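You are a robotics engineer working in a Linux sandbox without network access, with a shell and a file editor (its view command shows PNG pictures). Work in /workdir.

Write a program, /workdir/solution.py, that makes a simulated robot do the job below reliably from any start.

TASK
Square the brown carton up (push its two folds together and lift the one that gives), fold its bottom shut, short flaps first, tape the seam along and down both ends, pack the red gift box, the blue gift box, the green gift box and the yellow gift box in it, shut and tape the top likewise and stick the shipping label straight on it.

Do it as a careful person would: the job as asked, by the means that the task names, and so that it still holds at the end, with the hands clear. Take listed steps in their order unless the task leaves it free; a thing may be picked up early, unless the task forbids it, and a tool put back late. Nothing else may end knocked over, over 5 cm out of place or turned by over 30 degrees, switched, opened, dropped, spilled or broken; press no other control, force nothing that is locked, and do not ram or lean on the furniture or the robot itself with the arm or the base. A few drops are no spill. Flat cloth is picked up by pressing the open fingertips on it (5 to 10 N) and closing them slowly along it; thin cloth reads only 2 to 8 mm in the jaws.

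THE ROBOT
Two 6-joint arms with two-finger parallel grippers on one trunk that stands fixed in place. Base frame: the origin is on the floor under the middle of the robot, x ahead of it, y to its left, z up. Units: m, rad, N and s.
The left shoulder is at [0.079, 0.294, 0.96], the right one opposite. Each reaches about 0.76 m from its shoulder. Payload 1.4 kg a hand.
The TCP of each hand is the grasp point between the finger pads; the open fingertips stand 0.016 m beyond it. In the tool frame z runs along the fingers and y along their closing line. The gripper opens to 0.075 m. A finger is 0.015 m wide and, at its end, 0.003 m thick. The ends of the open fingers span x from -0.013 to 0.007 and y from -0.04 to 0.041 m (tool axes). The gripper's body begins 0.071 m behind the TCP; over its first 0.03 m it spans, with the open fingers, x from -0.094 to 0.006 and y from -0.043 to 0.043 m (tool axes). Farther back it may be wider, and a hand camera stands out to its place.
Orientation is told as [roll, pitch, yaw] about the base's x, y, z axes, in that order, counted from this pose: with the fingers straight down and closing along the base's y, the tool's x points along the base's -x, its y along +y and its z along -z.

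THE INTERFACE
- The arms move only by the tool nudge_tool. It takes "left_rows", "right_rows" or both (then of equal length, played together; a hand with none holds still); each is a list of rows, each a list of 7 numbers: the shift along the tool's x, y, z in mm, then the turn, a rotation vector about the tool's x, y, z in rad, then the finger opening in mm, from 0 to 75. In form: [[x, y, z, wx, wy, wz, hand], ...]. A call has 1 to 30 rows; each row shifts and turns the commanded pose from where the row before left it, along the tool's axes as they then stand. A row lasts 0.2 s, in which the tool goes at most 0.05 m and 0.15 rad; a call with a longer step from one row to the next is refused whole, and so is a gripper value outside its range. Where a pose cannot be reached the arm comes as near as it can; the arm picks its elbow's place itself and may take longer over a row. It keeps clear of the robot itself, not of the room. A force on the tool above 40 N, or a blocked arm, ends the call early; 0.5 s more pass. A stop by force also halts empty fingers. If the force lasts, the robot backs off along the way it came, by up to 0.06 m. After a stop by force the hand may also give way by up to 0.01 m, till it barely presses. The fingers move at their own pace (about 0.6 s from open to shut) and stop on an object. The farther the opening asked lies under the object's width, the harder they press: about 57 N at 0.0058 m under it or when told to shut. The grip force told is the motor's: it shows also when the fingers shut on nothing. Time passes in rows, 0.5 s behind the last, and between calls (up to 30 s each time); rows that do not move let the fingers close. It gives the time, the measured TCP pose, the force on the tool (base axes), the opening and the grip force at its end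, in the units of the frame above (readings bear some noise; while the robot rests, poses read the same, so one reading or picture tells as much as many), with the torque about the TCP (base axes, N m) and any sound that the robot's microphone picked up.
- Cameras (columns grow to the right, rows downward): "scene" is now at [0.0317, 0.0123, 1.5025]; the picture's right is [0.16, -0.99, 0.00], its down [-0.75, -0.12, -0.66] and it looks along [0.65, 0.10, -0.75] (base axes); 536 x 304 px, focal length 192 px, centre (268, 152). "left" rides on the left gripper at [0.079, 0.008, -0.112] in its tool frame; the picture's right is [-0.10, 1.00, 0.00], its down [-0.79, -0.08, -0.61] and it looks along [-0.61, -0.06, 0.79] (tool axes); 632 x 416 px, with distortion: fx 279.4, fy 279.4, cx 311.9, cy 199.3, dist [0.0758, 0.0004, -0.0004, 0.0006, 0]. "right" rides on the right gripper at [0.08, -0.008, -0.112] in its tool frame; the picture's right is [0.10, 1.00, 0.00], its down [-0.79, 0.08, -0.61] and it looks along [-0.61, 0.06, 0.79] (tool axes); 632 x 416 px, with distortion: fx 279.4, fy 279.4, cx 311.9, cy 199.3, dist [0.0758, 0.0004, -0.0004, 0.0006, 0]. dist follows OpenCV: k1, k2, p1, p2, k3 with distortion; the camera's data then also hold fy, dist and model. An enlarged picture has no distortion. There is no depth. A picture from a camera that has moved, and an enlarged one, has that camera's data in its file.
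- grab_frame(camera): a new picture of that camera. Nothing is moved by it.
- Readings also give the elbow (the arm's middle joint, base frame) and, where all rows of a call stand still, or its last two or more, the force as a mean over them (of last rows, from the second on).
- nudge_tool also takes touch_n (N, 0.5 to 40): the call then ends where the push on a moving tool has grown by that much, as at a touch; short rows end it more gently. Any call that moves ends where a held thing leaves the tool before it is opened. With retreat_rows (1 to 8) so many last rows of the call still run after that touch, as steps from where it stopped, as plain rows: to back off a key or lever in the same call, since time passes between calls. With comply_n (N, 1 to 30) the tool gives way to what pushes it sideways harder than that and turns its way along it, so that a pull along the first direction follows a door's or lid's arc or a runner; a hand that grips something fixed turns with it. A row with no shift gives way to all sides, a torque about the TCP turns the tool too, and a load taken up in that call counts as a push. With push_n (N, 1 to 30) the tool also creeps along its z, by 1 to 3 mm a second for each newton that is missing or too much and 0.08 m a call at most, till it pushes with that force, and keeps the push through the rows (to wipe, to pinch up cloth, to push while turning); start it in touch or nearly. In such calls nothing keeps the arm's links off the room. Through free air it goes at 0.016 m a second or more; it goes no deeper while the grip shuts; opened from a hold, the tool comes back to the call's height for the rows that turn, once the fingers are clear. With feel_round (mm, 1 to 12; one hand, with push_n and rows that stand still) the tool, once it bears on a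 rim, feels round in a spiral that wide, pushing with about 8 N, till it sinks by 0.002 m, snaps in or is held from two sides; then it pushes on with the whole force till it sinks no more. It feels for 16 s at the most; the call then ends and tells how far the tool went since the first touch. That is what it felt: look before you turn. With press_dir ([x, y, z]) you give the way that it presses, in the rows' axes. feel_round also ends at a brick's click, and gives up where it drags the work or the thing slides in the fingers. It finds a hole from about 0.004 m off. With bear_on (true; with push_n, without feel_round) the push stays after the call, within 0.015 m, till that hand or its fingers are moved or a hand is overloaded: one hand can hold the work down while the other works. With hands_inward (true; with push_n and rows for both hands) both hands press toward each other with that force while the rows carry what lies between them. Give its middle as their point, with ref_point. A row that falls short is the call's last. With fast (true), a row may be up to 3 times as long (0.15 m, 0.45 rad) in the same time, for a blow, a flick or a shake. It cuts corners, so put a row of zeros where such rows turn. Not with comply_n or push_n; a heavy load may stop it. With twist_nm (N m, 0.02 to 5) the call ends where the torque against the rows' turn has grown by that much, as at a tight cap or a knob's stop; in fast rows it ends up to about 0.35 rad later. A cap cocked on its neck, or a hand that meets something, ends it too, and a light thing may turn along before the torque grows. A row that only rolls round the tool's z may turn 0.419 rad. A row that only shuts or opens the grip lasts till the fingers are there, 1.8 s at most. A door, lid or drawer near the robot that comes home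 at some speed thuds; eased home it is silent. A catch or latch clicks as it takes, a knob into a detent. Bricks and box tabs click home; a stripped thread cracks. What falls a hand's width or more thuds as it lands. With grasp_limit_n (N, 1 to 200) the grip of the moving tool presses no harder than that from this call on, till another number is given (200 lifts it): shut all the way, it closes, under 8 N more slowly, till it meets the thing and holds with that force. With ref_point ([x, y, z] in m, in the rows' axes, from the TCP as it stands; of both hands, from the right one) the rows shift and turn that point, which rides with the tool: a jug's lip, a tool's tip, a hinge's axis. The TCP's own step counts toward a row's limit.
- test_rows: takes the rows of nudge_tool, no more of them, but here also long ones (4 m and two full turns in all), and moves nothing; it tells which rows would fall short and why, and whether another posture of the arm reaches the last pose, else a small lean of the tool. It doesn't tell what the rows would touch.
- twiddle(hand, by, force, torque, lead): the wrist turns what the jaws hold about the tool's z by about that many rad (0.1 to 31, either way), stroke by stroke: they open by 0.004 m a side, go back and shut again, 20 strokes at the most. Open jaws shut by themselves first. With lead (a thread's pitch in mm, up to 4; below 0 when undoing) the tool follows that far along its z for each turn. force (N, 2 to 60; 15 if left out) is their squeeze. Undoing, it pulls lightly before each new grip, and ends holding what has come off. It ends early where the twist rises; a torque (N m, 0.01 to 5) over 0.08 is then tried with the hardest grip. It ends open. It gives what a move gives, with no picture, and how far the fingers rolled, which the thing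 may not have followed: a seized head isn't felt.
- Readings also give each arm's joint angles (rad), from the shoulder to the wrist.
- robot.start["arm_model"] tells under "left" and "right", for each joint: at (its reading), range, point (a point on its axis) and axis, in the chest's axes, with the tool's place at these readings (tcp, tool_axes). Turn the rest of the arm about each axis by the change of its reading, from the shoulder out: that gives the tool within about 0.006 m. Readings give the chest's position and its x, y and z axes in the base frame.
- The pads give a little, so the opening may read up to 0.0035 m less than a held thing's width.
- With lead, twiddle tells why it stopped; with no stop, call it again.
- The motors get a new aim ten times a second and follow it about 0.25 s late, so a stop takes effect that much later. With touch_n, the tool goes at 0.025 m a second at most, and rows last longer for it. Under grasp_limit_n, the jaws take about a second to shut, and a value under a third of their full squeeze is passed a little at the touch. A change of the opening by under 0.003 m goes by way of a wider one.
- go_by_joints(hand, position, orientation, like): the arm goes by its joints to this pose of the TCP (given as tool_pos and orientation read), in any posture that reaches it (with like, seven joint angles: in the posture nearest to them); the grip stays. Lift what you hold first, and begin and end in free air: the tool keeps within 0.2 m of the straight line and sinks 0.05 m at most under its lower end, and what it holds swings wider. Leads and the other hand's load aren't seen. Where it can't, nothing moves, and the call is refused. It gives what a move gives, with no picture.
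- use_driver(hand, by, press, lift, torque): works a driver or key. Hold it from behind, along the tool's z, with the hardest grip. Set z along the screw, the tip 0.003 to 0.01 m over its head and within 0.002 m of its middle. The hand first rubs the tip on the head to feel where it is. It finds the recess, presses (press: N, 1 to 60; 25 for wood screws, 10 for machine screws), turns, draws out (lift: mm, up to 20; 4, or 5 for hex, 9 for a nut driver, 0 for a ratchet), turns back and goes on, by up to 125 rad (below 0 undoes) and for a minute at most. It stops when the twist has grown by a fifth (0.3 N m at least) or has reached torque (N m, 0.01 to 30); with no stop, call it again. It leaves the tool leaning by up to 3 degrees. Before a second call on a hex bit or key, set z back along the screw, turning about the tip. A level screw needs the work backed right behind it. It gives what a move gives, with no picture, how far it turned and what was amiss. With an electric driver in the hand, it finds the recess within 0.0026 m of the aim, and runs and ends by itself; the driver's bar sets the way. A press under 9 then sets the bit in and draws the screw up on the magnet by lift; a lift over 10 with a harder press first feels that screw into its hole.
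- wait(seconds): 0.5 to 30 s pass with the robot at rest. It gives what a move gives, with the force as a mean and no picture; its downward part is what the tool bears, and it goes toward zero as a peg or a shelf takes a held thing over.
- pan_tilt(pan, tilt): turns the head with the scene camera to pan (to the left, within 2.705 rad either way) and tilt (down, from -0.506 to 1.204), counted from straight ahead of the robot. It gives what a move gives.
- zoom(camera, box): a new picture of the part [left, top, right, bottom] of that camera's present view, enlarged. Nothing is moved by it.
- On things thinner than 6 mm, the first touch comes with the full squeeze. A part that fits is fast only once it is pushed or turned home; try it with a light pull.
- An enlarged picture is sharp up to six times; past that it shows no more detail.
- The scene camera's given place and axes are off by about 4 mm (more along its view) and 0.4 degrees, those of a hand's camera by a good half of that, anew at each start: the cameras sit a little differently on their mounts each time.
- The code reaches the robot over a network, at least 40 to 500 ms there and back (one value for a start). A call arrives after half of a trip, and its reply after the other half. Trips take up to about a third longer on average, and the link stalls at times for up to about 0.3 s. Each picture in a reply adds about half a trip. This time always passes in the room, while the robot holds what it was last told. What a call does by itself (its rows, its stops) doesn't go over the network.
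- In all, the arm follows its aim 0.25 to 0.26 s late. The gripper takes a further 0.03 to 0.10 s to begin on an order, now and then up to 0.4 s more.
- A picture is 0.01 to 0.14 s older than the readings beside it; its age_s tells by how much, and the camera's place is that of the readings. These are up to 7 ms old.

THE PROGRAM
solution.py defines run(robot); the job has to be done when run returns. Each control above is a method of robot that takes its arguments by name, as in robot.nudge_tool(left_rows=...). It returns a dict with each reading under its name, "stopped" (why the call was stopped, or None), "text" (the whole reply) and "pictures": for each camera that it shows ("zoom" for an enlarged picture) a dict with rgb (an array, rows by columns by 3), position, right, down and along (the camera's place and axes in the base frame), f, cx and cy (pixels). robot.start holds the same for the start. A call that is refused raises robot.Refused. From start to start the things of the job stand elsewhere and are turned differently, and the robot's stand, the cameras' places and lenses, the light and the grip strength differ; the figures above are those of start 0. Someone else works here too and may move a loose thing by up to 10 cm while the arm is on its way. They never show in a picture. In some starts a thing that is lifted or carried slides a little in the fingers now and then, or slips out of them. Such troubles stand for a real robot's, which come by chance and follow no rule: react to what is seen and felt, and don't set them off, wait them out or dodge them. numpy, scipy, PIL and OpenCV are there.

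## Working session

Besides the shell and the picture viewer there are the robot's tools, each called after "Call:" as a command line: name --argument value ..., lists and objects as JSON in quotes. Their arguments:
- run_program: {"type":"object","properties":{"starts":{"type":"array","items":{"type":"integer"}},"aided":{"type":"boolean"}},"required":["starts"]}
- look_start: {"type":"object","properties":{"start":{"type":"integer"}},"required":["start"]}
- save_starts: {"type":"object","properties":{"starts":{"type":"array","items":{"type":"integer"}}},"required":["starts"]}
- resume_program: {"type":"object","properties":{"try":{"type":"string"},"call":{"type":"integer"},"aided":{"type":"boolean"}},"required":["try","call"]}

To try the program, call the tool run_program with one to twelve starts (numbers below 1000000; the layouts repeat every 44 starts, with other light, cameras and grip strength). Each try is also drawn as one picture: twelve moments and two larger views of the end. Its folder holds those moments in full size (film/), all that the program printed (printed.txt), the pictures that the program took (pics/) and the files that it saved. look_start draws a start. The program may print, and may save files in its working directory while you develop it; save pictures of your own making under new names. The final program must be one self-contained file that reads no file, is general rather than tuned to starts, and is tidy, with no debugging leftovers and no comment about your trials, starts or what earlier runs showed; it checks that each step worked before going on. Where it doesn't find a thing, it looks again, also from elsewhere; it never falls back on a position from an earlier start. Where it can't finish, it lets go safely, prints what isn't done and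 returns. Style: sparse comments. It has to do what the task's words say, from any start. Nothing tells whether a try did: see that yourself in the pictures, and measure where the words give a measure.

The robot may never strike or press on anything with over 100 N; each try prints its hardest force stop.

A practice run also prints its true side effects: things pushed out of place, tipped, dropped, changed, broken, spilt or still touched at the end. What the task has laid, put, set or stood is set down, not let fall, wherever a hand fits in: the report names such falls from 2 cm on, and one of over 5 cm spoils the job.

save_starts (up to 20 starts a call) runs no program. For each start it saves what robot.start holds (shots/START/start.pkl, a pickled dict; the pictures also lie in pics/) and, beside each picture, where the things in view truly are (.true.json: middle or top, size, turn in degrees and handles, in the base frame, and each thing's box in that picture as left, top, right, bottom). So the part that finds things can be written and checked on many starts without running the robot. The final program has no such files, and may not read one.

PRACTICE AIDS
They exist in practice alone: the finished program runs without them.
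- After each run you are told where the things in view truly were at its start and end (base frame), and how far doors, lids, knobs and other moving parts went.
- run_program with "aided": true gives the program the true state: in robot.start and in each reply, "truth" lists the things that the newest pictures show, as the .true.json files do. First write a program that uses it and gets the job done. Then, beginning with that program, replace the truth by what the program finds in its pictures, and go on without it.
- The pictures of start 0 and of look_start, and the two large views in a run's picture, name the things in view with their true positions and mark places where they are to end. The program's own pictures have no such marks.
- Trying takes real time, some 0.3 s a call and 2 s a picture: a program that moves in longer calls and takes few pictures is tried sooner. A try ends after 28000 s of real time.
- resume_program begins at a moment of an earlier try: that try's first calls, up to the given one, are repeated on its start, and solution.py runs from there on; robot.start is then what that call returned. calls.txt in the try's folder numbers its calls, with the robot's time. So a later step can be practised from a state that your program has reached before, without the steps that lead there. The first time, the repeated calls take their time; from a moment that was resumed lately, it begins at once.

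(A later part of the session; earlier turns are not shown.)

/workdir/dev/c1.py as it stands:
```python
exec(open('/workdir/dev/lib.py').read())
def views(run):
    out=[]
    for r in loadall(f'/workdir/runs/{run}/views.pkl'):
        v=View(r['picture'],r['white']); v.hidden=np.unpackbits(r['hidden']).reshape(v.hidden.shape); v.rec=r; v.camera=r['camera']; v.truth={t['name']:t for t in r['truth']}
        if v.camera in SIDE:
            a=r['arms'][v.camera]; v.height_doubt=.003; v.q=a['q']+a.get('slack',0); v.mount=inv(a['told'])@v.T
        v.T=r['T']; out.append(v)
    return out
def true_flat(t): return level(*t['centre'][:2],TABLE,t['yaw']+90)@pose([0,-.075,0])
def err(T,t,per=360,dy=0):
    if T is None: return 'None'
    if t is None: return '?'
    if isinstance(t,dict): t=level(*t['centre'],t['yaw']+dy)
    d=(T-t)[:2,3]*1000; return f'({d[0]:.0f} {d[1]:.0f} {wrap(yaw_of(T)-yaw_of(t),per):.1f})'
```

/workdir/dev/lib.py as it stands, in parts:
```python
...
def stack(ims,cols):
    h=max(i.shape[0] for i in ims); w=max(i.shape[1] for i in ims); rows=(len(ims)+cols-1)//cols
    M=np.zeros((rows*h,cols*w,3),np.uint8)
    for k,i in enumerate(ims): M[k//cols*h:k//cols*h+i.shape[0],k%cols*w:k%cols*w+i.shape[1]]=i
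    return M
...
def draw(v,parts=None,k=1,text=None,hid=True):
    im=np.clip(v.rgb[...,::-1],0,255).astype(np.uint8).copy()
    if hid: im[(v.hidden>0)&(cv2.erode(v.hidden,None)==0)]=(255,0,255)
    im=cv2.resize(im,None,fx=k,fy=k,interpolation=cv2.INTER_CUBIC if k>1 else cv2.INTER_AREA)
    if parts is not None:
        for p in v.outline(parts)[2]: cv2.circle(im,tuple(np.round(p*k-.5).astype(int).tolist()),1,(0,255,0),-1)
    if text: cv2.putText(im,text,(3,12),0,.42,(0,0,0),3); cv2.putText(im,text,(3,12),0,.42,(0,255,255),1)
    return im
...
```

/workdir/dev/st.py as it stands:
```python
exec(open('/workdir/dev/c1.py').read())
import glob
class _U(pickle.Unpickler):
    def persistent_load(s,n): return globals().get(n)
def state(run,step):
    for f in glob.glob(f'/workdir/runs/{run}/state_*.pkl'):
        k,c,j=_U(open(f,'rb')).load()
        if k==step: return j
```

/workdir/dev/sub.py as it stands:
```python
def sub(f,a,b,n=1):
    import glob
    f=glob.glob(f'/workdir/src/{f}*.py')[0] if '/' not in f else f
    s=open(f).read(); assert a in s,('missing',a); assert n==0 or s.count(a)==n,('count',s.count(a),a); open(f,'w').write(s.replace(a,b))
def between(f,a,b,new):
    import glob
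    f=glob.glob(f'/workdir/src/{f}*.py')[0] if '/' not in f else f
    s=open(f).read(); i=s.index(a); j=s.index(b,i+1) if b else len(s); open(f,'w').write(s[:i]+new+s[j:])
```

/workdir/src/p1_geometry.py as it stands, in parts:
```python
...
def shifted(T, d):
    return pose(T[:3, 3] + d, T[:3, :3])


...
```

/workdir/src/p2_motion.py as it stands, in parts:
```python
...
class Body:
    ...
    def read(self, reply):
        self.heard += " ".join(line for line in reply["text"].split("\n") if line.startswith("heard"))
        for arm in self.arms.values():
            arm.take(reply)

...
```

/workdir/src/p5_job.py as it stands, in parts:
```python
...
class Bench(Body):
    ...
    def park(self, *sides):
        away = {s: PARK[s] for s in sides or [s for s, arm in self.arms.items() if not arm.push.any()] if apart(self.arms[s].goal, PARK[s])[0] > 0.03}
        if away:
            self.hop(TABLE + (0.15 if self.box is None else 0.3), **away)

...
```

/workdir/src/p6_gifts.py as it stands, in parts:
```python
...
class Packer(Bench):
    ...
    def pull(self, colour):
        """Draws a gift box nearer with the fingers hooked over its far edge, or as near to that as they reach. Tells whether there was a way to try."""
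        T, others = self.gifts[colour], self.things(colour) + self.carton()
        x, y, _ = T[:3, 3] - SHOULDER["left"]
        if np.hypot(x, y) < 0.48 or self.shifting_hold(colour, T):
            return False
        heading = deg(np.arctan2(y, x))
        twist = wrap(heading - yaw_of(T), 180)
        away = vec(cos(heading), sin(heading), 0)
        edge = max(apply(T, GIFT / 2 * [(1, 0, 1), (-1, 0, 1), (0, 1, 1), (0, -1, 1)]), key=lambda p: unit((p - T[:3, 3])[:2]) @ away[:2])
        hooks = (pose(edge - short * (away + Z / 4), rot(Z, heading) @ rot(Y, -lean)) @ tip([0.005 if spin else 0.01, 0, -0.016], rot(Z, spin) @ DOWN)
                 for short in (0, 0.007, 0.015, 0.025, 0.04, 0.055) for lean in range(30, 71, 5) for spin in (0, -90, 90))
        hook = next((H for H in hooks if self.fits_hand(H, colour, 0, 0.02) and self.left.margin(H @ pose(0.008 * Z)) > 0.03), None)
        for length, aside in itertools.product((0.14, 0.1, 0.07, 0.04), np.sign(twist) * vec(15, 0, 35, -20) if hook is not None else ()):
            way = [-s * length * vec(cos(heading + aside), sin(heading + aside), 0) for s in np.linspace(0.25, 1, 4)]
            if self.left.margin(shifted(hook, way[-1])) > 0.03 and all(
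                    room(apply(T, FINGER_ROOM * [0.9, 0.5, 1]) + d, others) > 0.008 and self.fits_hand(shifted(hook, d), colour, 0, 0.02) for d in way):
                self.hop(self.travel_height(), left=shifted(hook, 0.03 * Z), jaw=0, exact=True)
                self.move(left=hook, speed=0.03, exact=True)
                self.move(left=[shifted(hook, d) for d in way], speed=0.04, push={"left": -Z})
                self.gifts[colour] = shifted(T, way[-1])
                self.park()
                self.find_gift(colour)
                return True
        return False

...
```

Call:
run_program --starts '[0,1,3,5,9,11,16,18,21,27]' --aided true

```text
start 0: the program ran to its end; ended at 323 s after 162 calls; force stops 0; side effects: none; picture: runs/062_start0/film.png
truly, at the start (base frame, m): brown carton middle [0.473, 0.026, 0.742], turned -83.0 degrees; red gift box middle [0.431, 0.24, 0.756], turned -108.0 degrees; brown carton inside top [0.433, 0.021, 0.818], turned -83.0 degrees; blue gift box middle [0.441, 0.378, 0.756], turned 86.0 degrees; green gift box middle [0.575, 0.186, 0.756], turned 89.0 degrees; yellow gift box middle [0.538, 0.314, 0.756], turned -4.0 degrees; shipping label middle [0.743, -0.279, 0.815], turned -99.0 degrees; brown carton front bottom flap middle [0.389, 0.016, 0.742], turned to 0.0 degrees (shut 90.0, open 0.0); brown carton back bottom flap middle [0.407, -0.133, 0.751], turned to 0.0 degrees (shut 90.0, open 0.0); brown carton left bottom flap middle [0.389, 0.051, 0.748], turned to 0.0 degrees (shut 90.0, open 0.0); brown carton left wall middle [0.469, 0.061, 0.748], turned to 2.0 degrees (shut 90.0, open 0.0); brown carton back wall middle [0.49, -0.123, 0.751], turned to 178.0 degrees (shut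 90.0, open 0.0); brown carton left top flap middle [0.548, 0.07, 0.748], turned to 0.0 degrees (shut 90.0, open 0.0); brown carton front top flap middle [0.556, 0.036, 0.742], turned to 0.0 degrees (shut 90.0, open 0.0); brown carton back top flap middle [0.573, -0.113, 0.751], turned to 0.0 degrees (shut 90.0, open 0.0)
truly, at the end (base frame, m): red gift box middle [0.545, 0.513, 0.756], turned -90.0 degrees; brown carton inside top [0.429, 0.049, 0.822], turned -80.0 degrees; blue gift box middle [0.441, 0.378, 0.756], turned 86.0 degrees; green gift box middle [0.393, 0.508, 0.756], turned 90.0 degrees; yellow gift box middle [0.538, 0.314, 0.756], turned -4.0 degrees; shipping label middle [0.743, -0.279, 0.815], turned -99.0 degrees
truly, parts that move: brown carton front bottom flap turns from 90 (shut) to 0 (open) degrees: 0 at the start, 0 to 0 on the way, -0 at the end; brown carton back bottom flap turns from 90 (shut) to 0 (open) degrees: 0 at the start, 0 to 0.4 on the way, 0.4 at the end; brown carton left bottom flap turns from 90 (shut) to 0 (open) degrees: 0 at the start, 0 to 0.4 on the way, 0.4 at the end; brown carton left wall turns from 90 (shut) to 0 (open) degrees: 2 at the start, 2 to 2 on the way, 2 at the end; brown carton back wall turns from 90 (shut) to 0 (open) degrees: 178 at the start, 178 to 178 on the way, 178 at the end; brown carton left top flap turns from 90 (shut) to 0 (open) degrees: 0 at the start, 0 to 0 on the way, 0 at the end; brown carton front top flap turns from 90 (shut) to 0 (open) degrees: 0 at the start, -0.1 to 0 on the way, -0 at the end; brown carton back top flap turns from 90 (shut) to 0 (open) degrees: 0 at the start, 0 to 0.2 on the way, 0.2 at the end

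start 1: the program ran to its end; ended at 422 s after 241 calls; force stops 0; side effects: none; picture: runs/062_start1/film.png
truly, at the start (base frame, m): brown carton middle [0.46, -0.015, 0.742], turned -90.0 degrees; red gift box middle [0.641, 0.076, 0.756], turned -118.0 degrees; brown carton inside top [0.42, -0.015, 0.818], turned -90.0 degrees; blue gift box middle [0.428, 0.309, 0.756], turned 133.0 degrees; green gift box middle [0.363, 0.186, 0.756], turned -14.0 degrees; yellow gift box middle [0.493, 0.156, 0.756], turned -106.0 degrees; shipping label middle [0.68, -0.37, 0.815], turned -90.0 degrees; brown carton back bottom flap middle [0.376, -0.165, 0.751], turned to 0.0 degrees (shut 90.0, open 0.0); brown carton front bottom flap middle [0.376, -0.015, 0.742], turned to 0.0 degrees (shut 90.0, open 0.0); brown carton left bottom flap middle [0.38, 0.02, 0.748], turned to 0.0 degrees (shut 90.0, open 0.0); brown carton back wall middle [0.46, -0.165, 0.751], turned to 178.0 degrees (shut 90.0, open 0.0); brown carton left wall middle [0.46, 0.02, 0.748], turned to 2.0 degrees (shut 90.0, open 0.0); brown carton back top flap middle [0.544, -0.165, 0.751], turned to 0.0 degrees (shut 90.0, open 0.0); brown carton front top flap middle [0.544, -0.015, 0.742], turned to 0.0 degrees (shut 90.0, open 0.0); brown carton left top flap middle [0.54, 0.02, 0.748], turned to 0.0 degrees (shut 90.0, open 0.0)
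truly, at the end (base frame, m): red gift box middle [0.545, 0.4, 0.756], turned -120.0 degrees; brown carton inside top [0.426, -0.013, 0.822], turned -92.0 degrees; blue gift box middle [0.428, 0.309, 0.756], turned 133.0 degrees; green gift box middle [0.352, 0.459, 0.756], turned -90.0 degrees; yellow gift box middle [0.474, 0.461, 0.756], turned -120.0 degrees; shipping label middle [0.68, -0.37, 0.815], turned -90.0 degrees
truly, parts that move: brown carton back bottom flap turns from 90 (shut) to 0 (open) degrees: 0 at the start, -0.5 to 0.4 on the way, -0.5 at the end; brown carton front bottom flap turns from 90 (shut) to 0 (open) degrees: 0 at the start, 0 to 1.1 on the way, 0.6 at the end; brown carton left bottom flap turns from 90 (shut) to 0 (open) degrees: 0 at the start, -0.7 to 0 on the way, -0.3 at the end; brown carton back wall turns from 90 (shut) to 0 (open) degrees: 178 at the start, 178 to 178 on the way, 178 at the end; brown carton left wall turns from 90 (shut) to 0 (open) degrees: 2 at the start, 2 to 2 on the way, 2 at the end; brown carton back top flap turns from 90 (shut) to 0 (open) degrees: 0 at the start, -0.5 to 0.1 on the way, -0.5 at the end; brown carton front top flap turns from 90 (shut) to 0 (open) degrees: 0 at the start, 0 to 0.2 on the way, 0 at the end; brown carton left top flap turns from 90 (shut) to 0 (open) degrees: 0 at the start, 0 to 0.3 on the way, 0.3 at the end

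start 3: the program ran to its end; ended at 370 s after 195 calls; force stops 0; side effects: none; picture: runs/062_start3/film.png
truly, at the start (base frame, m): red gift box middle [0.39, 0.347, 0.756], turned -70.0 degrees; brown carton inside top [0.47, -0.015, 0.818], turned -90.0 degrees; blue gift box middle [0.49, 0.346, 0.756], turned -169.0 degrees; green gift box middle [0.702, 0.083, 0.756], turned 136.0 degrees; yellow gift box middle [0.57, 0.179, 0.756], turned -36.0 degrees; shipping label middle [0.73, -0.37, 0.815], turned -90.0 degrees; brown carton left bottom flap middle [0.43, 0.02, 0.748], turned to 0.0 degrees (shut 90.0, open 0.0); brown carton back bottom flap middle [0.426, -0.165, 0.751], turned to 0.0 degrees (shut 90.0, open 0.0); brown carton front bottom flap middle [0.426, -0.015, 0.742], turned to 0.0 degrees (shut 90.0, open 0.0); brown carton right bottom flap middle [0.43, -0.2, 0.744], turned to -0.0 degrees (shut 90.0, open 0.0); brown carton left wall middle [0.51, 0.02, 0.748], turned to 2.0 degrees (shut 90.0, open 0.0); brown carton back wall middle [0.51, -0.165, 0.751], turned to 178.0 degrees (shut 90.0, open 0.0); brown carton left top flap middle [0.59, 0.02, 0.748], turned to 0.0 degrees (shut 90.0, open 0.0); brown carton front top flap middle [0.594, -0.015, 0.742], turned to 0.0 degrees (shut 90.0, open 0.0); brown carton back top flap middle [0.594, -0.165, 0.751], turned to 0.0 degrees (shut 90.0, open 0.0)
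truly, at the end (base frame, m): brown carton middle [0.517, -0.01, 0.742], turned -91.0 degrees; red gift box middle [0.39, 0.347, 0.756], turned -70.0 degrees; brown carton inside top [0.477, -0.01, 0.818], turned -91.0 degrees; blue gift box middle [0.49, 0.346, 0.756], turned -169.0 degrees; green gift box middle [0.702, 0.083, 0.756], turned 136.0 degrees; yellow gift box middle [0.395, 0.461, 0.756], turned 91.0 degrees; shipping label middle [0.73, -0.37, 0.815], turned -90.0 degrees
truly, parts that move: brown carton left bottom flap turns from 90 (shut) to 0 (open) degrees: 0 at the start, -0.7 to 0 on the way, 0 at the end; brown carton back bottom flap turns from 90 (shut) to 0 (open) degrees: 0 at the start, 0 to 0.4 on the way, 0.4 at the end; brown carton front bottom flap turns from 90 (shut) to 0 (open) degrees: 0 at the start, 0 to 1 on the way, 0.4 at the end; brown carton right bottom flap turns from 90 (shut) to 0 (open) degrees: -0 at the start, -0 to 0.1 on the way, 0 at the end; brown carton left wall turns from 90 (shut) to 0 (open) degrees: 2 at the start, 2 to 2 on the way, 2 at the end; brown carton back wall turns from 90 (shut) to 0 (open) degrees: 178 at the start, 178 to 178 on the way, 178 at the end; brown carton left top flap turns from 90 (shut) to 0 (open) degrees: 0 at the start, 0 to 0.3 on the way, 0.3 at the end; brown carton front top flap turns from 90 (shut) to 0 (open) degrees: 0 at the start, 0 to 0.2 on the way, 0 at the end

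start 5: the program ran to its end; ended at 355 s after 180 calls; force stops 0; side effects: none; picture: runs/062_start5/film.png
truly, at the start (base frame, m): brown carton middle [0.389, 0.022, 0.742], turned -85.0 degrees; red gift box middle [0.498, 0.183, 0.756], turned 2.0 degrees; brown carton inside top [0.349, 0.019, 0.818], turned -85.0 degrees; blue gift box middle [0.66, 0.092, 0.756], turned -35.0 degrees; green gift box middle [0.607, 0.224, 0.756], turned -79.0 degrees; yellow gift box middle [0.428, 0.386, 0.756], turned 111.0 degrees; shipping label middle [0.634, -0.301, 0.815], turned -62.0 degrees; brown carton back bottom flap middle [0.319, -0.135, 0.751], turned to 0.0 degrees (shut 90.0, open 0.0); brown carton back wall middle [0.403, -0.127, 0.751], turned to 178.0 degrees (shut 90.0, open 0.0); brown carton front bottom flap middle [0.305, 0.015, 0.742], turned to 0.0 degrees (shut 90.0, open 0.0); brown carton left bottom flap middle [0.306, 0.05, 0.748], turned to 0.0 degrees (shut 90.0, open 0.0); brown carton back top flap middle [0.486, -0.119, 0.751], turned to 0.0 degrees (shut 90.0, open 0.0); brown carton left wall middle [0.386, 0.057, 0.748], turned to 2.0 degrees (shut 90.0, open 0.0); brown carton front top flap middle [0.472, 0.03, 0.742], turned to 0.0 degrees (shut 90.0, open 0.0); brown carton left top flap middle [0.465, 0.064, 0.748], turned to 0.0 degrees (shut 90.0, open 0.0); label feeder middle [0.657, -0.289, 0.777], turned -62.0 degrees
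truly, at the end (base frame, m): red gift box middle [0.542, 0.285, 0.756], turned 90.0 degrees; brown carton inside top [0.349, 0.019, 0.818], turned -85.0 degrees; blue gift box middle [0.348, 0.269, 0.756], turned 89.0 degrees; green gift box middle [0.538, 0.403, 0.756], turned -150.0 degrees; yellow gift box middle [0.428, 0.386, 0.756], turned 111.0 degrees; shipping label middle [0.634, -0.301, 0.815], turned -62.0 degrees
truly, parts that move: brown carton back bottom flap turns from 90 (shut) to 0 (open) degrees: 0 at the start, 0 to 0 on the way, 0 at the end; brown carton back wall turns from 90 (shut) to 0 (open) degrees: 178 at the start, 178 to 178 on the way, 178 at the end; brown carton front bottom flap turns from 90 (shut) to 0 (open) degrees: 0 at the start, 0 to 0 on the way, 0 at the end; brown carton left bottom flap turns from 90 (shut) to 0 (open) degrees: 0 at the start, 0 to 0 on the way, 0 at the end; brown carton back top flap turns from 90 (shut) to 0 (open) degrees: 0 at the start, 0 to 0 on the way, 0 at the end; brown carton left wall turns from 90 (shut) to 0 (open) degrees: 2 at the start, 2 to 2 on the way, 2 at the end; brown carton front top flap turns from 90 (shut) to 0 (open) degrees: 0 at the start, 0 to 0 on the way, 0 at the end; brown carton left top flap turns from 90 (shut) to 0 (open) degrees: 0 at the start, 0 to 0 on the way, 0 at the end
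Could not make room: the blue gift box is not to be seen.

start 9: the program ran to its end; ended at 297 s after 168 calls; force stops 0; side effects: none; picture: runs/062_start9/film.png
truly, at the start (base frame, m): brown carton middle [0.483, -0.001, 0.742], turned -87.0 degrees; red gift box middle [0.443, 0.246, 0.756], turned -106.0 degrees; brown carton inside top [0.444, -0.003, 0.818], turned -87.0 degrees; blue gift box middle [0.365, 0.346, 0.756], turned -105.0 degrees; green gift box middle [0.62, 0.217, 0.756], turned -6.0 degrees; yellow gift box middle [0.533, 0.431, 0.756], turned 75.0 degrees; shipping label middle [0.68, -0.32, 0.815], turned -90.0 degrees; brown carton front bottom flap middle [0.4, -0.005, 0.742], turned to 0.0 degrees (shut 90.0, open 0.0); brown carton left bottom flap middle [0.402, 0.03, 0.748], turned to 0.0 degrees (shut 90.0, open 0.0); brown carton back bottom flap middle [0.407, -0.155, 0.751], turned to 0.0 degrees (shut 90.0, open 0.0); brown carton left wall middle [0.482, 0.034, 0.748], turned to 2.0 degrees (shut 90.0, open 0.0); brown carton back wall middle [0.491, -0.15, 0.751], turned to 178.0 degrees (shut 90.0, open 0.0); brown carton left top flap middle [0.561, 0.038, 0.748], turned to 0.0 degrees (shut 90.0, open 0.0); brown carton front top flap middle [0.567, 0.003, 0.742], turned to 0.0 degrees (shut 90.0, open 0.0); brown carton back top flap middle [0.574, -0.146, 0.751], turned to 0.0 degrees (shut 90.0, open 0.0)
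truly, at the end (base frame, m): red gift box middle [0.547, 0.515, 0.756], turned -91.0 degrees; brown carton inside top [0.446, -0.005, 0.822], turned -88.0 degrees; blue gift box middle [0.365, 0.346, 0.756], turned -105.0 degrees; green gift box middle [0.435, 0.513, 0.756], turned -90.0 degrees; yellow gift box middle [0.349, 0.512, 0.756], turned 90.0 degrees; shipping label middle [0.68, -0.32, 0.815], turned -90.0 degrees; red tape gun middle [0.434, -0.132, 0.798], turned -46.0 degrees
truly, parts that move: brown carton front bottom flap turns from 90 (shut) to 0 (open) degrees: 0 at the start, -0.1 to 0.2 on the way, -0.1 at the end; brown carton left bottom flap turns from 90 (shut) to 0 (open) degrees: 0 at the start, 0 to 0.5 on the way, 0.5 at the end; brown carton back bottom flap turns from 90 (shut) to 0 (open) degrees: 0 at the start, 0 to 0.5 on the way, 0.3 at the end; brown carton left wall turns from 90 (shut) to 0 (open) degrees: 2 at the start, 2 to 2 on the way, 2 at the end; brown carton back wall turns from 90 (shut) to 0 (open) degrees: 178 at the start, 178 to 178 on the way, 178 at the end; brown carton left top flap turns from 90 (shut) to 0 (open) degrees: 0 at the start, 0 to 0 on the way, 0 at the end; brown carton front top flap turns from 90 (shut) to 0 (open) degrees: 0 at the start, 0 to 0 on the way, -0 at the end; brown carton back top flap turns from 90 (shut) to 0 (open) degrees: 0 at the start, 0 to 0.1 on the way, 0.1 at the end

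start 11: the program ran to its end; ended at 308 s after 175 calls; force stops 0; side effects: none; picture: runs/062_start11/film.png
truly, at the start (base frame, m): brown carton middle [0.419, 0.139, 0.742], turned -79.0 degrees; red gift box middle [0.342, 0.477, 0.756], turned 157.0 degrees; brown carton inside top [0.381, 0.132, 0.818], turned -79.0 degrees; blue gift box middle [0.198, 0.501, 0.756], turned 155.0 degrees; green gift box middle [0.359, 0.362, 0.756], turned 118.0 degrees; yellow gift box middle [0.518, 0.314, 0.756], turned 89.0 degrees; shipping label middle [0.555, -0.182, 0.815], turned -108.0 degrees; brown carton back bottom flap middle [0.365, -0.024, 0.751], turned to 0.0 degrees (shut 90.0, open 0.0); brown carton front bottom flap middle [0.337, 0.124, 0.742], turned to 0.0 degrees (shut 90.0, open 0.0); brown carton left bottom flap middle [0.334, 0.159, 0.748], turned to 0.0 degrees (shut 90.0, open 0.0); brown carton back wall middle [0.447, -0.008, 0.751], turned to 178.0 degrees (shut 90.0, open 0.0); brown carton left wall middle [0.413, 0.174, 0.748], turned to 2.0 degrees (shut 90.0, open 0.0); brown carton back top flap middle [0.53, 0.008, 0.751], turned to 0.0 degrees (shut 90.0, open 0.0); brown carton front top flap middle [0.502, 0.155, 0.742], turned to 0.0 degrees (shut 90.0, open 0.0); brown carton left top flap middle [0.491, 0.189, 0.748], turned to 0.0 degrees (shut 90.0, open 0.0); label feeder middle [0.58, -0.19, 0.777], turned -108.0 degrees
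truly, at the end (base frame, m): brown carton middle [0.419, 0.139, 0.742], turned -79.0 degrees; red gift box middle [0.342, 0.477, 0.756], turned 157.0 degrees; brown carton inside top [0.381, 0.132, 0.818], turned -79.0 degrees; blue gift box middle [0.25, 0.563, 0.756], turned 155.0 degrees; green gift box middle [0.5, 0.523, 0.756], turned 60.0 degrees; yellow gift box middle [0.475, 0.403, 0.756], turned 90.0 degrees; shipping label middle [0.555, -0.182, 0.815], turned -108.0 degrees; red tape gun middle [0.42, -0.306, 0.769], turned -64.0 degrees
truly, parts that move: brown carton back bottom flap turns from 90 (shut) to 0 (open) degrees: 0 at the start, 0 to 0 on the way, 0 at the end; brown carton front bottom flap turns from 90 (shut) to 0 (open) degrees: 0 at the start, 0 to 0 on the way, 0 at the end; brown carton left bottom flap turns from 90 (shut) to 0 (open) degrees: 0 at the start, 0 to 0 on the way, 0 at the end; brown carton back wall turns from 90 (shut) to 0 (open) degrees: 178 at the start, 178 to 178 on the way, 178 at the end; brown carton left wall turns from 90 (shut) to 0 (open) degrees: 2 at the start, 2 to 2 on the way, 2 at the end; brown carton back top flap turns from 90 (shut) to 0 (open) degrees: 0 at the start, 0 to 0 on the way, 0 at the end; brown carton front top flap turns from 90 (shut) to 0 (open) degrees: 0 at the start, 0 to 0 on the way, 0 at the end; brown carton left top flap turns from 90 (shut) to 0 (open) degrees: 0 at the start, 0 to 0 on the way, 0 at the end

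start 16: the program ran to its end; ended at 447 s after 254 calls; force stops 0; side effects: none; picture: runs/062_start16/film.png
truly, at the start (base frame, m): brown carton middle [0.374, 0.057, 0.742], turned -14.0 degrees; red gift box middle [0.616, 0.304, 0.756], turned -86.0 degrees; brown carton inside top [0.364, 0.019, 0.818], turned -14.0 degrees; blue gift box middle [0.339, 0.305, 0.756], turned 81.0 degrees; green gift box middle [0.501, 0.222, 0.756], turned -14.0 degrees; yellow gift box middle [0.52, 0.392, 0.756], turned 78.0 degrees; shipping label middle [0.717, -0.185, 0.815], turned -100.0 degrees; brown carton left bottom flap middle [0.32, -0.011, 0.748], turned to 0.0 degrees (shut 90.0, open 0.0); brown carton front bottom flap middle [0.353, -0.024, 0.742], turned to 0.0 degrees (shut 90.0, open 0.0); brown carton left wall middle [0.34, 0.066, 0.748], turned to 2.0 degrees (shut 90.0, open 0.0); brown carton left top flap middle [0.36, 0.144, 0.748], turned to 0.0 degrees (shut 90.0, open 0.0); brown carton front top flap middle [0.395, 0.139, 0.742], turned to 0.0 degrees (shut 90.0, open 0.0); brown carton back bottom flap middle [0.499, -0.061, 0.751], turned to 0.0 degrees (shut 90.0, open 0.0); brown carton back wall middle [0.519, 0.02, 0.751], turned to 178.0 degrees (shut 90.0, open 0.0); brown carton back top flap middle [0.54, 0.101, 0.751], turned to 0.0 degrees (shut 90.0, open 0.0); red tape gun middle [0.493, -0.259, 0.769], turned 25.0 degrees
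truly, at the end (base frame, m): red gift box middle [0.616, 0.304, 0.756], turned -86.0 degrees; brown carton inside top [0.364, 0.019, 0.818], turned -14.0 degrees; blue gift box middle [0.339, 0.305, 0.756], turned 81.0 degrees; green gift box middle [0.528, 0.516, 0.756], turned -180.0 degrees; yellow gift box middle [0.293, 0.515, 0.756], turned 90.0 degrees; shipping label middle [0.717, -0.185, 0.815], turned -100.0 degrees
truly, parts that move: brown carton left bottom flap turns from 90 (shut) to 0 (open) degrees: 0 at the start, 0 to 0 on the way, 0 at the end; brown carton front bottom flap turns from 90 (shut) to 0 (open) degrees: 0 at the start, 0 to 0 on the way, 0 at the end; brown carton left wall turns from 90 (shut) to 0 (open) degrees: 2 at the start, 2 to 2 on the way, 2 at the end; brown carton left top flap turns from 90 (shut) to 0 (open) degrees: 0 at the start, 0 to 0 on the way, 0 at the end; brown carton front top flap turns from 90 (shut) to 0 (open) degrees: 0 at the start, 0 to 0 on the way, 0 at the end; brown carton back bottom flap turns from 90 (shut) to 0 (open) degrees: 0 at the start, 0 to 0 on the way, 0 at the end; brown carton back wall turns from 90 (shut) to 0 (open) degrees: 178 at the start, 178 to 178 on the way, 178 at the end; brown carton back top flap turns from 90 (shut) to 0 (open) degrees: 0 at the start, 0 to 0 on the way, 0 at the end

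start 18: the program ran to its end; ended at 401 s after 240 calls; force stops 0; side effects: none; picture: runs/062_start18/film.png
truly, at the start (base frame, m): brown carton middle [0.439, -0.082, 0.742], turned -66.0 degrees; red gift box middle [0.575, 0.373, 0.756], turned 149.0 degrees; brown carton inside top [0.403, -0.097, 0.818], turned -66.0 degrees; blue gift box middle [0.401, 0.245, 0.756], turned 33.0 degrees; green gift box middle [0.677, 0.068, 0.756], turned 125.0 degrees; yellow gift box middle [0.508, 0.123, 0.756], turned -36.0 degrees; shipping label middle [0.749, -0.417, 0.815], turned -74.0 degrees; brown carton front bottom flap middle [0.362, -0.115, 0.742], turned to 0.0 degrees (shut 90.0, open 0.0); brown carton left bottom flap middle [0.352, -0.082, 0.748], turned to 0.0 degrees (shut 90.0, open 0.0); brown carton back bottom flap middle [0.422, -0.252, 0.751], turned to 0.0 degrees (shut 90.0, open 0.0); brown carton left wall middle [0.425, -0.049, 0.748], turned to 2.0 degrees (shut 90.0, open 0.0); brown carton back wall middle [0.499, -0.219, 0.751], turned to 178.0 degrees (shut 90.0, open 0.0); brown carton front top flap middle [0.516, -0.048, 0.742], turned to 0.0 degrees (shut 90.0, open 0.0); brown carton left top flap middle [0.498, -0.017, 0.748], turned to 0.0 degrees (shut 90.0, open 0.0); brown carton back top flap middle [0.576, -0.185, 0.751], turned to 0.0 degrees (shut 90.0, open 0.0); red tape gun middle [0.518, -0.532, 0.769], turned -3.0 degrees
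truly, at the end (base frame, m): brown carton middle [0.439, -0.08, 0.746], turned -66.0 degrees; red gift box middle [0.575, 0.373, 0.756], turned 149.0 degrees; brown carton inside top [0.404, -0.099, 0.822], turned -66.0 degrees; blue gift box middle [0.345, 0.411, 0.756], turned 90.0 degrees; green gift box middle [0.461, 0.413, 0.756], turned 89.0 degrees; yellow gift box middle [0.346, 0.308, 0.756], turned -91.0 degrees; shipping label middle [0.749, -0.417, 0.815], turned -74.0 degrees; brown carton back bottom flap middle [0.422, -0.251, 0.749], turned to 0.2 degrees (shut 90.0, open 0.0); red tape gun middle [0.508, -0.263, 0.779], turned -55.0 degrees
truly, parts that move: brown carton front bottom flap turns from 90 (shut) to 0 (open) degrees: 0 at the start, 0 to 0.2 on the way, 0.1 at the end; brown carton left bottom flap turns from 90 (shut) to 0 (open) degrees: 0 at the start, 0 to 0.3 on the way, 0.3 at the end; brown carton back bottom flap turns from 90 (shut) to 0 (open) degrees: 0 at the start, 0 to 0.4 on the way, 0.2 at the end; brown carton left wall turns from 90 (shut) to 0 (open) degrees: 2 at the start, 2 to 2 on the way, 2 at the end; brown carton back wall turns from 90 (shut) to 0 (open) degrees: 178 at the start, 178 to 178 on the way, 178 at the end; brown carton front top flap turns from 90 (shut) to 0 (open) degrees: 0 at the start, 0 to 0.2 on the way, 0.2 at the end; brown carton left top flap turns from 90 (shut) to 0 (open) degrees: 0 at the start, 0 to 0.1 on the way, 0.1 at the end; brown carton back top flap turns from 90 (shut) to 0 (open) degrees: 0 at the start, 0 to 0.1 on the way, 0.1 at the end
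Could not make room: the green gift box is not to be seen.

start 21: the program ran to its end; ended at 202 s after 118 calls; force stops 0; side effects: none; picture: runs/062_start21/film.png
truly, at the start (base frame, m): brown carton middle [0.429, 0.089, 0.742], turned -78.0 degrees; red gift box middle [0.576, 0.278, 0.756], turned 131.0 degrees; brown carton inside top [0.39, 0.08, 0.818], turned -78.0 degrees; blue gift box middle [0.493, 0.464, 0.756], turned 111.0 degrees; green gift box middle [0.696, 0.013, 0.756], turned 160.0 degrees; yellow gift box middle [0.695, 0.312, 0.756], turned 105.0 degrees; shipping label middle [0.814, -0.167, 0.815], turned -109.0 degrees; brown carton back bottom flap middle [0.378, -0.075, 0.751], turned to 0.0 degrees (shut 90.0, open 0.0); brown carton front bottom flap middle [0.347, 0.071, 0.742], turned to 0.0 degrees (shut 90.0, open 0.0); brown carton left bottom flap middle [0.343, 0.107, 0.748], turned to 0.0 degrees (shut 90.0, open 0.0); brown carton back wall middle [0.46, -0.058, 0.751], turned to 178.0 degrees (shut 90.0, open 0.0); brown carton left wall middle [0.422, 0.123, 0.748], turned to 2.0 degrees (shut 90.0, open 0.0); brown carton back top flap middle [0.542, -0.041, 0.751], turned to 0.0 degrees (shut 90.0, open 0.0); brown carton front top flap middle [0.511, 0.106, 0.742], turned to 0.0 degrees (shut 90.0, open 0.0); brown carton left top flap middle [0.5, 0.139, 0.748], turned to 0.0 degrees (shut 90.0, open 0.0)
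truly, at the end (base frame, m): red gift box middle [0.576, 0.278, 0.756], turned 131.0 degrees; brown carton inside top [0.39, 0.081, 0.819], turned -78.0 degrees; blue gift box middle [0.493, 0.464, 0.756], turned 111.0 degrees; green gift box middle [0.62, 0.076, 0.756], turned 158.0 degrees; yellow gift box middle [0.395, 0.376, 0.756], turned 90.0 degrees; shipping label middle [0.814, -0.167, 0.815], turned -109.0 degrees
truly, parts that move: brown carton back bottom flap turns from 90 (shut) to 0 (open) degrees: 0 at the start, 0 to 0.7 on the way, 0.7 at the end; brown carton front bottom flap turns from 90 (shut) to 0 (open) degrees: 0 at the start, 0 to 0.1 on the way, 0.1 at the end; brown carton left bottom flap turns from 90 (shut) to 0 (open) degrees: 0 at the start, 0 to 0 on the way, 0 at the end; brown carton back wall turns from 90 (shut) to 0 (open) degrees: 178 at the start, 178 to 178 on the way, 178 at the end; brown carton left wall turns from 90 (shut) to 0 (open) degrees: 2 at the start, 2 to 2 on the way, 2 at the end; brown carton back top flap turns from 90 (shut) to 0 (open) degrees: 0 at the start, 0 to 0 on the way, 0 at the end; brown carton front top flap turns from 90 (shut) to 0 (open) degrees: 0 at the start, 0 to 0 on the way, 0 at the end; brown carton left top flap turns from 90 (shut) to 0 (open) degrees: 0 at the start, 0 to 0 on the way, 0 at the end
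Could not make room: the green gift box is not to be seen.

start 27: the program ran to its end; ended at 312 s after 171 calls; force stops 0; side effects: none; picture: runs/062_start27/film.png
truly, at the start (base frame, m): brown carton middle [0.419, -0.026, 0.742], turned -88.0 degrees; red gift box middle [0.395, 0.196, 0.756], turned 49.0 degrees; brown carton inside top [0.379, -0.028, 0.818], turned -88.0 degrees; blue gift box middle [0.395, 0.357, 0.756], turned -80.0 degrees; green gift box middle [0.551, 0.203, 0.756], turned -69.0 degrees; yellow gift box middle [0.573, 0.392, 0.756], turned -58.0 degrees; shipping label middle [0.755, -0.225, 0.815], turned -82.0 degrees; brown carton front bottom flap middle [0.335, -0.029, 0.742], turned to 0.0 degrees (shut 90.0, open 0.0); brown carton left bottom flap middle [0.338, 0.006, 0.748], turned to 0.0 degrees (shut 90.0, open 0.0); brown carton back bottom flap middle [0.341, -0.179, 0.751], turned to 0.0 degrees (shut 90.0, open 0.0); brown carton left wall middle [0.418, 0.009, 0.748], turned to 2.0 degrees (shut 90.0, open 0.0); brown carton back wall middle [0.425, -0.176, 0.751], turned to 178.0 degrees (shut 90.0, open 0.0); brown carton left top flap middle [0.497, 0.012, 0.748], turned to 0.0 degrees (shut 90.0, open 0.0); brown carton front top flap middle [0.503, -0.023, 0.742], turned to 0.0 degrees (shut 90.0, open 0.0); brown carton back top flap middle [0.509, -0.172, 0.751], turned to 0.0 degrees (shut 90.0, open 0.0); red tape gun middle [0.504, -0.362, 0.769], turned -3.0 degrees
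truly, at the end (base frame, m): brown carton middle [0.416, -0.024, 0.746], turned -86.0 degrees; red gift box middle [0.543, 0.402, 0.756], turned 90.0 degrees; brown carton inside top [0.377, -0.029, 0.822], turned -86.0 degrees; blue gift box middle [0.395, 0.357, 0.756], turned -80.0 degrees; green gift box middle [0.525, 0.517, 0.756], turned -180.0 degrees; yellow gift box middle [0.349, 0.518, 0.756], turned -90.0 degrees; shipping label middle [0.755, -0.225, 0.815], turned -82.0 degrees
truly, parts that move: brown carton front bottom flap turns from 90 (shut) to 0 (open) degrees: 0 at the start, 0 to 0.2 on the way, 0.2 at the end; brown carton left bottom flap turns from 90 (shut) to 0 (open) degrees: 0 at the start, -0.1 to 0 on the way, -0.1 at the end; brown carton back bottom flap turns from 90 (shut) to 0 (open) degrees: 0 at the start, 0 to 0.1 on the way, 0 at the end; brown carton left wall turns from 90 (shut) to 0 (open) degrees: 2 at the start, 2 to 2 on the way, 2 at the end; brown carton back wall turns from 90 (shut) to 0 (open) degrees: 178 at the start, 178 to 178 on the way, 178 at the end; brown carton left top flap turns from 90 (shut) to 0 (open) degrees: 0 at the start, -0.1 to 0 on the way, -0.1 at the end; brown carton front top flap turns from 90 (shut) to 0 (open) degrees: 0 at the start, 0 to 0.4 on the way, 0.4 at the end; brown carton back top flap turns from 90 (shut) to 0 (open) degrees: 0 at the start, 0 to 0.4 on the way, 0.4 at the end
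```

```bash
cd /workdir; for d in $(ls -d runs/062_* | sort -V); do echo $d; grep -E "## |FAILED|   > " $d/notes.txt | cut -c1-200; done; grep -B12 -A6 FAILED runs/062_start5/notes.txt | cut -c1-130
```

```text
runs/062_start0
   > stopped in row 2 (left hand): the held thing left the tool; the commanded pose is now the measured one
  ## from (468 -271 836)
  ## drop 2 (475 -258 770) -12.0 1 (380 -257 769)
  ## from (473 -270 886)
  ## gone 3
runs/062_start1
   > stopped in row 4 (left hand): the held thing left the tool; the commanded pose is now the measured one
   > stopped in row 4 (left hand): the held thing left the tool; the commanded pose is now the measured one
   > stopped in row 3 (left hand): the held thing left the tool; the commanded pose is now the measured one
  ## from (421 -273 855)
  ## drop 2.5 (408 -251 777) -22.0 2 (314 -232 778)
  ## from (425 -273 909)
  ## drop 3.5 (425 -228 778) -18.0 2 (330 -215 778)
  ## from (427 -272 964)
  ## gone 4.5
runs/062_start3
  ## from (475 -274 852)
  ## drop 2.5 (466 -245 777) -12.0 2 (371 -243 777)
  ## from (479 -275 907)
  ## drop 3.5 (485 -228 778) -39.0 2 (401 -183 779)
  ## from (482 -273 960)
  ## drop 4.5 (485 -212 778) -48.0 2 (410 -154 780)
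runs/062_start5
   > stopped in row 4 (left hand): the held thing left the tool; the commanded pose is now the measured one
   > stopped in row 4 (left hand): the held thing left the tool; the commanded pose is now the measured one
FAILED make room Trouble('the blue gift box is not to be seen') make_room:1866 clear_gifts:1136 pull:1127 find_gift:949 ff:2031 find:932
  ## from (483 -487 845)
  ## gone 2.5
runs/062_start9
  ## from (426 -273 883)
  ## drop 3 (407 -218 778) -24.0 2 (314 -197 778)
  ## from (424 -273 923)
  ## drop 4 (434 -132 798) -46.0 89 (370 -66 775)
runs/062_start11
  ## from (416 -368 818)
  ## drop 2 (415 -351 769) -37.0 0 (330 -309 769)
  ## from (421 -369 862)
  ## drop 3 (420 -306 769) -64.0 0 (363 -230 769)
runs/062_start16
  ## from (432 -274 833)
  ## drop 2 (435 -264 769) 1.0 0 (341 -283 769)
  ## from (441 -274 884)
  ## drop 3 (391 -233 769) -26.0 0 (299 -208 769)
  ## from (440 -272 922)
  ## drop 4 (367 -193 769) -46.0 0 (289 -138 769)
   > stopped in row 15 (right hand): the held thing left the tool; the commanded pose is now the measured one
  ## from (452 -276 853)
  ## drop 5 (447 -317 769) 12.0 0 (359 -353 769)
runs/062_start18
   > stopped in row 8 (left hand): the held thing left the tool; the commanded pose is now the measured one
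FAILED make room Trouble('the green gift box is not to be seen') make_room:1866 clear_gifts:1136 pull:1127 find_gift:949 ff:2031 find:932
  ## from (477 -273 832)
  ## drop 2 (475 -269 779) -8.0 2 (380 -272 780)
  ## from (484 -274 885)
  ## drop 3 (458 -234 780) -16.0 2 (363 -225 782)
  ## from (483 -272 921)
  ## drop 4 (508 -263 779) -55.0 2 (440 -196 782)
runs/062_start21
FAILED make room Trouble('the green gift box is not to be seen') make_room:1866 clear_gifts:1136 pull:1127 find_gift:949 ff:2031 find:932
  ## from (531 -270 851)
  ## gone 2.5
runs/062_start27
  ## from (478 -273 829)
  ## drop 2 (477 -260 777) -1.0 2 (383 -275 778)
  ## from (487 -275 881)
  ## gone 3
 #115 pick:1074 l(497 182 804) e(-1 1 -6) F(0 0 -4) w56 B(393 -45 742) y86 t103 w2
 #116 shift:1096 l(540 287 803) e(-6 2 -7) F(-6 0 -0) w56 B(391 -37 722) y3 t96 w2
 #117 put:1081 l(539 287 757) e(-6 2 -2) F(-0 0 4) w56 B(391 -37 722) y3 t96 w2
 #118 put:1082 l(539 287 756) e(-6 2 -1) F(-1 -0 8) w56 B(391 -37 722) y3 t96 w2
 #119 put:1083 l(540 287 756) e(-5 2 -3) F(-1 -0 0) w56 B(391 -37 722) y3 t96 w2
 #120 put:1084 l(541 287 757) e(-4 2 -2) F(-1 0 -0) w75 B(391 -37 722) y3 t96 w2
 #121 put:1085 l(544 286 796) e(-1 1 -3) F(1 -0 -1) w75 B(391 -37 722) y3 t96 w2
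 #122 park:918 l(344 359 1160) e(-2 -1 -5) F(0 0 -2) w75 
   found red gift box (540 283 756) 1
 #124 pull:1122 l(692 73 780) e(-3 3 -14) F(2 -0 -0) w0 B(397 -49 732) y99 t82 w2
 #125 pull:1123 l(699 70 770) e(4 -0 6) F(3 -2 0) w0 B(397 -49 732) y99 t82 w2
 #126 pull:1124 l(615 121 767) e(2 -5 3) F(3 -2 0) w0 B(393 -45 742) y86 t103 w2
FAILED make room Trouble('the blue gift box is not to be seen') make_room:1866 clear_gifts:1136 pull:1127 find_gift:949 ff:2031 fi
 #143 withdraw:1878 l(618 119 774) e(3 -2 7) F(3 -1 -2) w15 B(393 -45 742) y86 t103 w2
 #144 withdraw:1878 r(346 -360 1152) e(-1 -0 -1) F(-0 0 -3) w75 B(393 -45 742) y86 t103 w2
 #145 withdraw:1881 l(595 129 814) e(0 0 -3) F(4 -2 -1) w15 B(393 -45 742) y86 t103 w2
 #146 park:918 l(346 359 1165) e(1 -1 0) F(1 -1 -2) w15 
 #147 pick:1059 l(574 148 833) e(-2 1 4) F(1 -0 1) w75 B(393 -45 742) y86 t103 w2
 #149 pick:1066 l(575 148 781) e(-2 2 -6) F(2 -1 -1) w75 B(396 -53 727) y95 t90 w2
```

```bash
cd /workdir && cat > /tmp/e.py <<'E'
exec(open('/workdir/dev/sub.py').read())
sub('p6',"""                self.gifts[colour] = shifted(T, way[-1])
                self.park()""","""                self.gifts[colour] = shifted(T, way[-1])
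                self.park("left")""")
E
python3 /tmp/e.py; rm -f /tmp/a.png
cat > /tmp/v.py <<'E'
exec(open('/workdir/dev/st.py').read())
ims=[]
for n in (0,1,5,21,27):
    V=views(f'062_start{n}'); v=V[-1]
    im=draw(v,k=3,hid=False); ims.append(cv2.resize(im[200:760,400:1300],(536,333))[:304])
for n in (9,3,18,11):
    V=views(f'062_start{n}'); ims.append(draw(V[-2],hid=False))
cv2.imwrite('/tmp/a.png',stack(ims,3))
E
python3 /tmp/v.py
```

```text
(no output)
```

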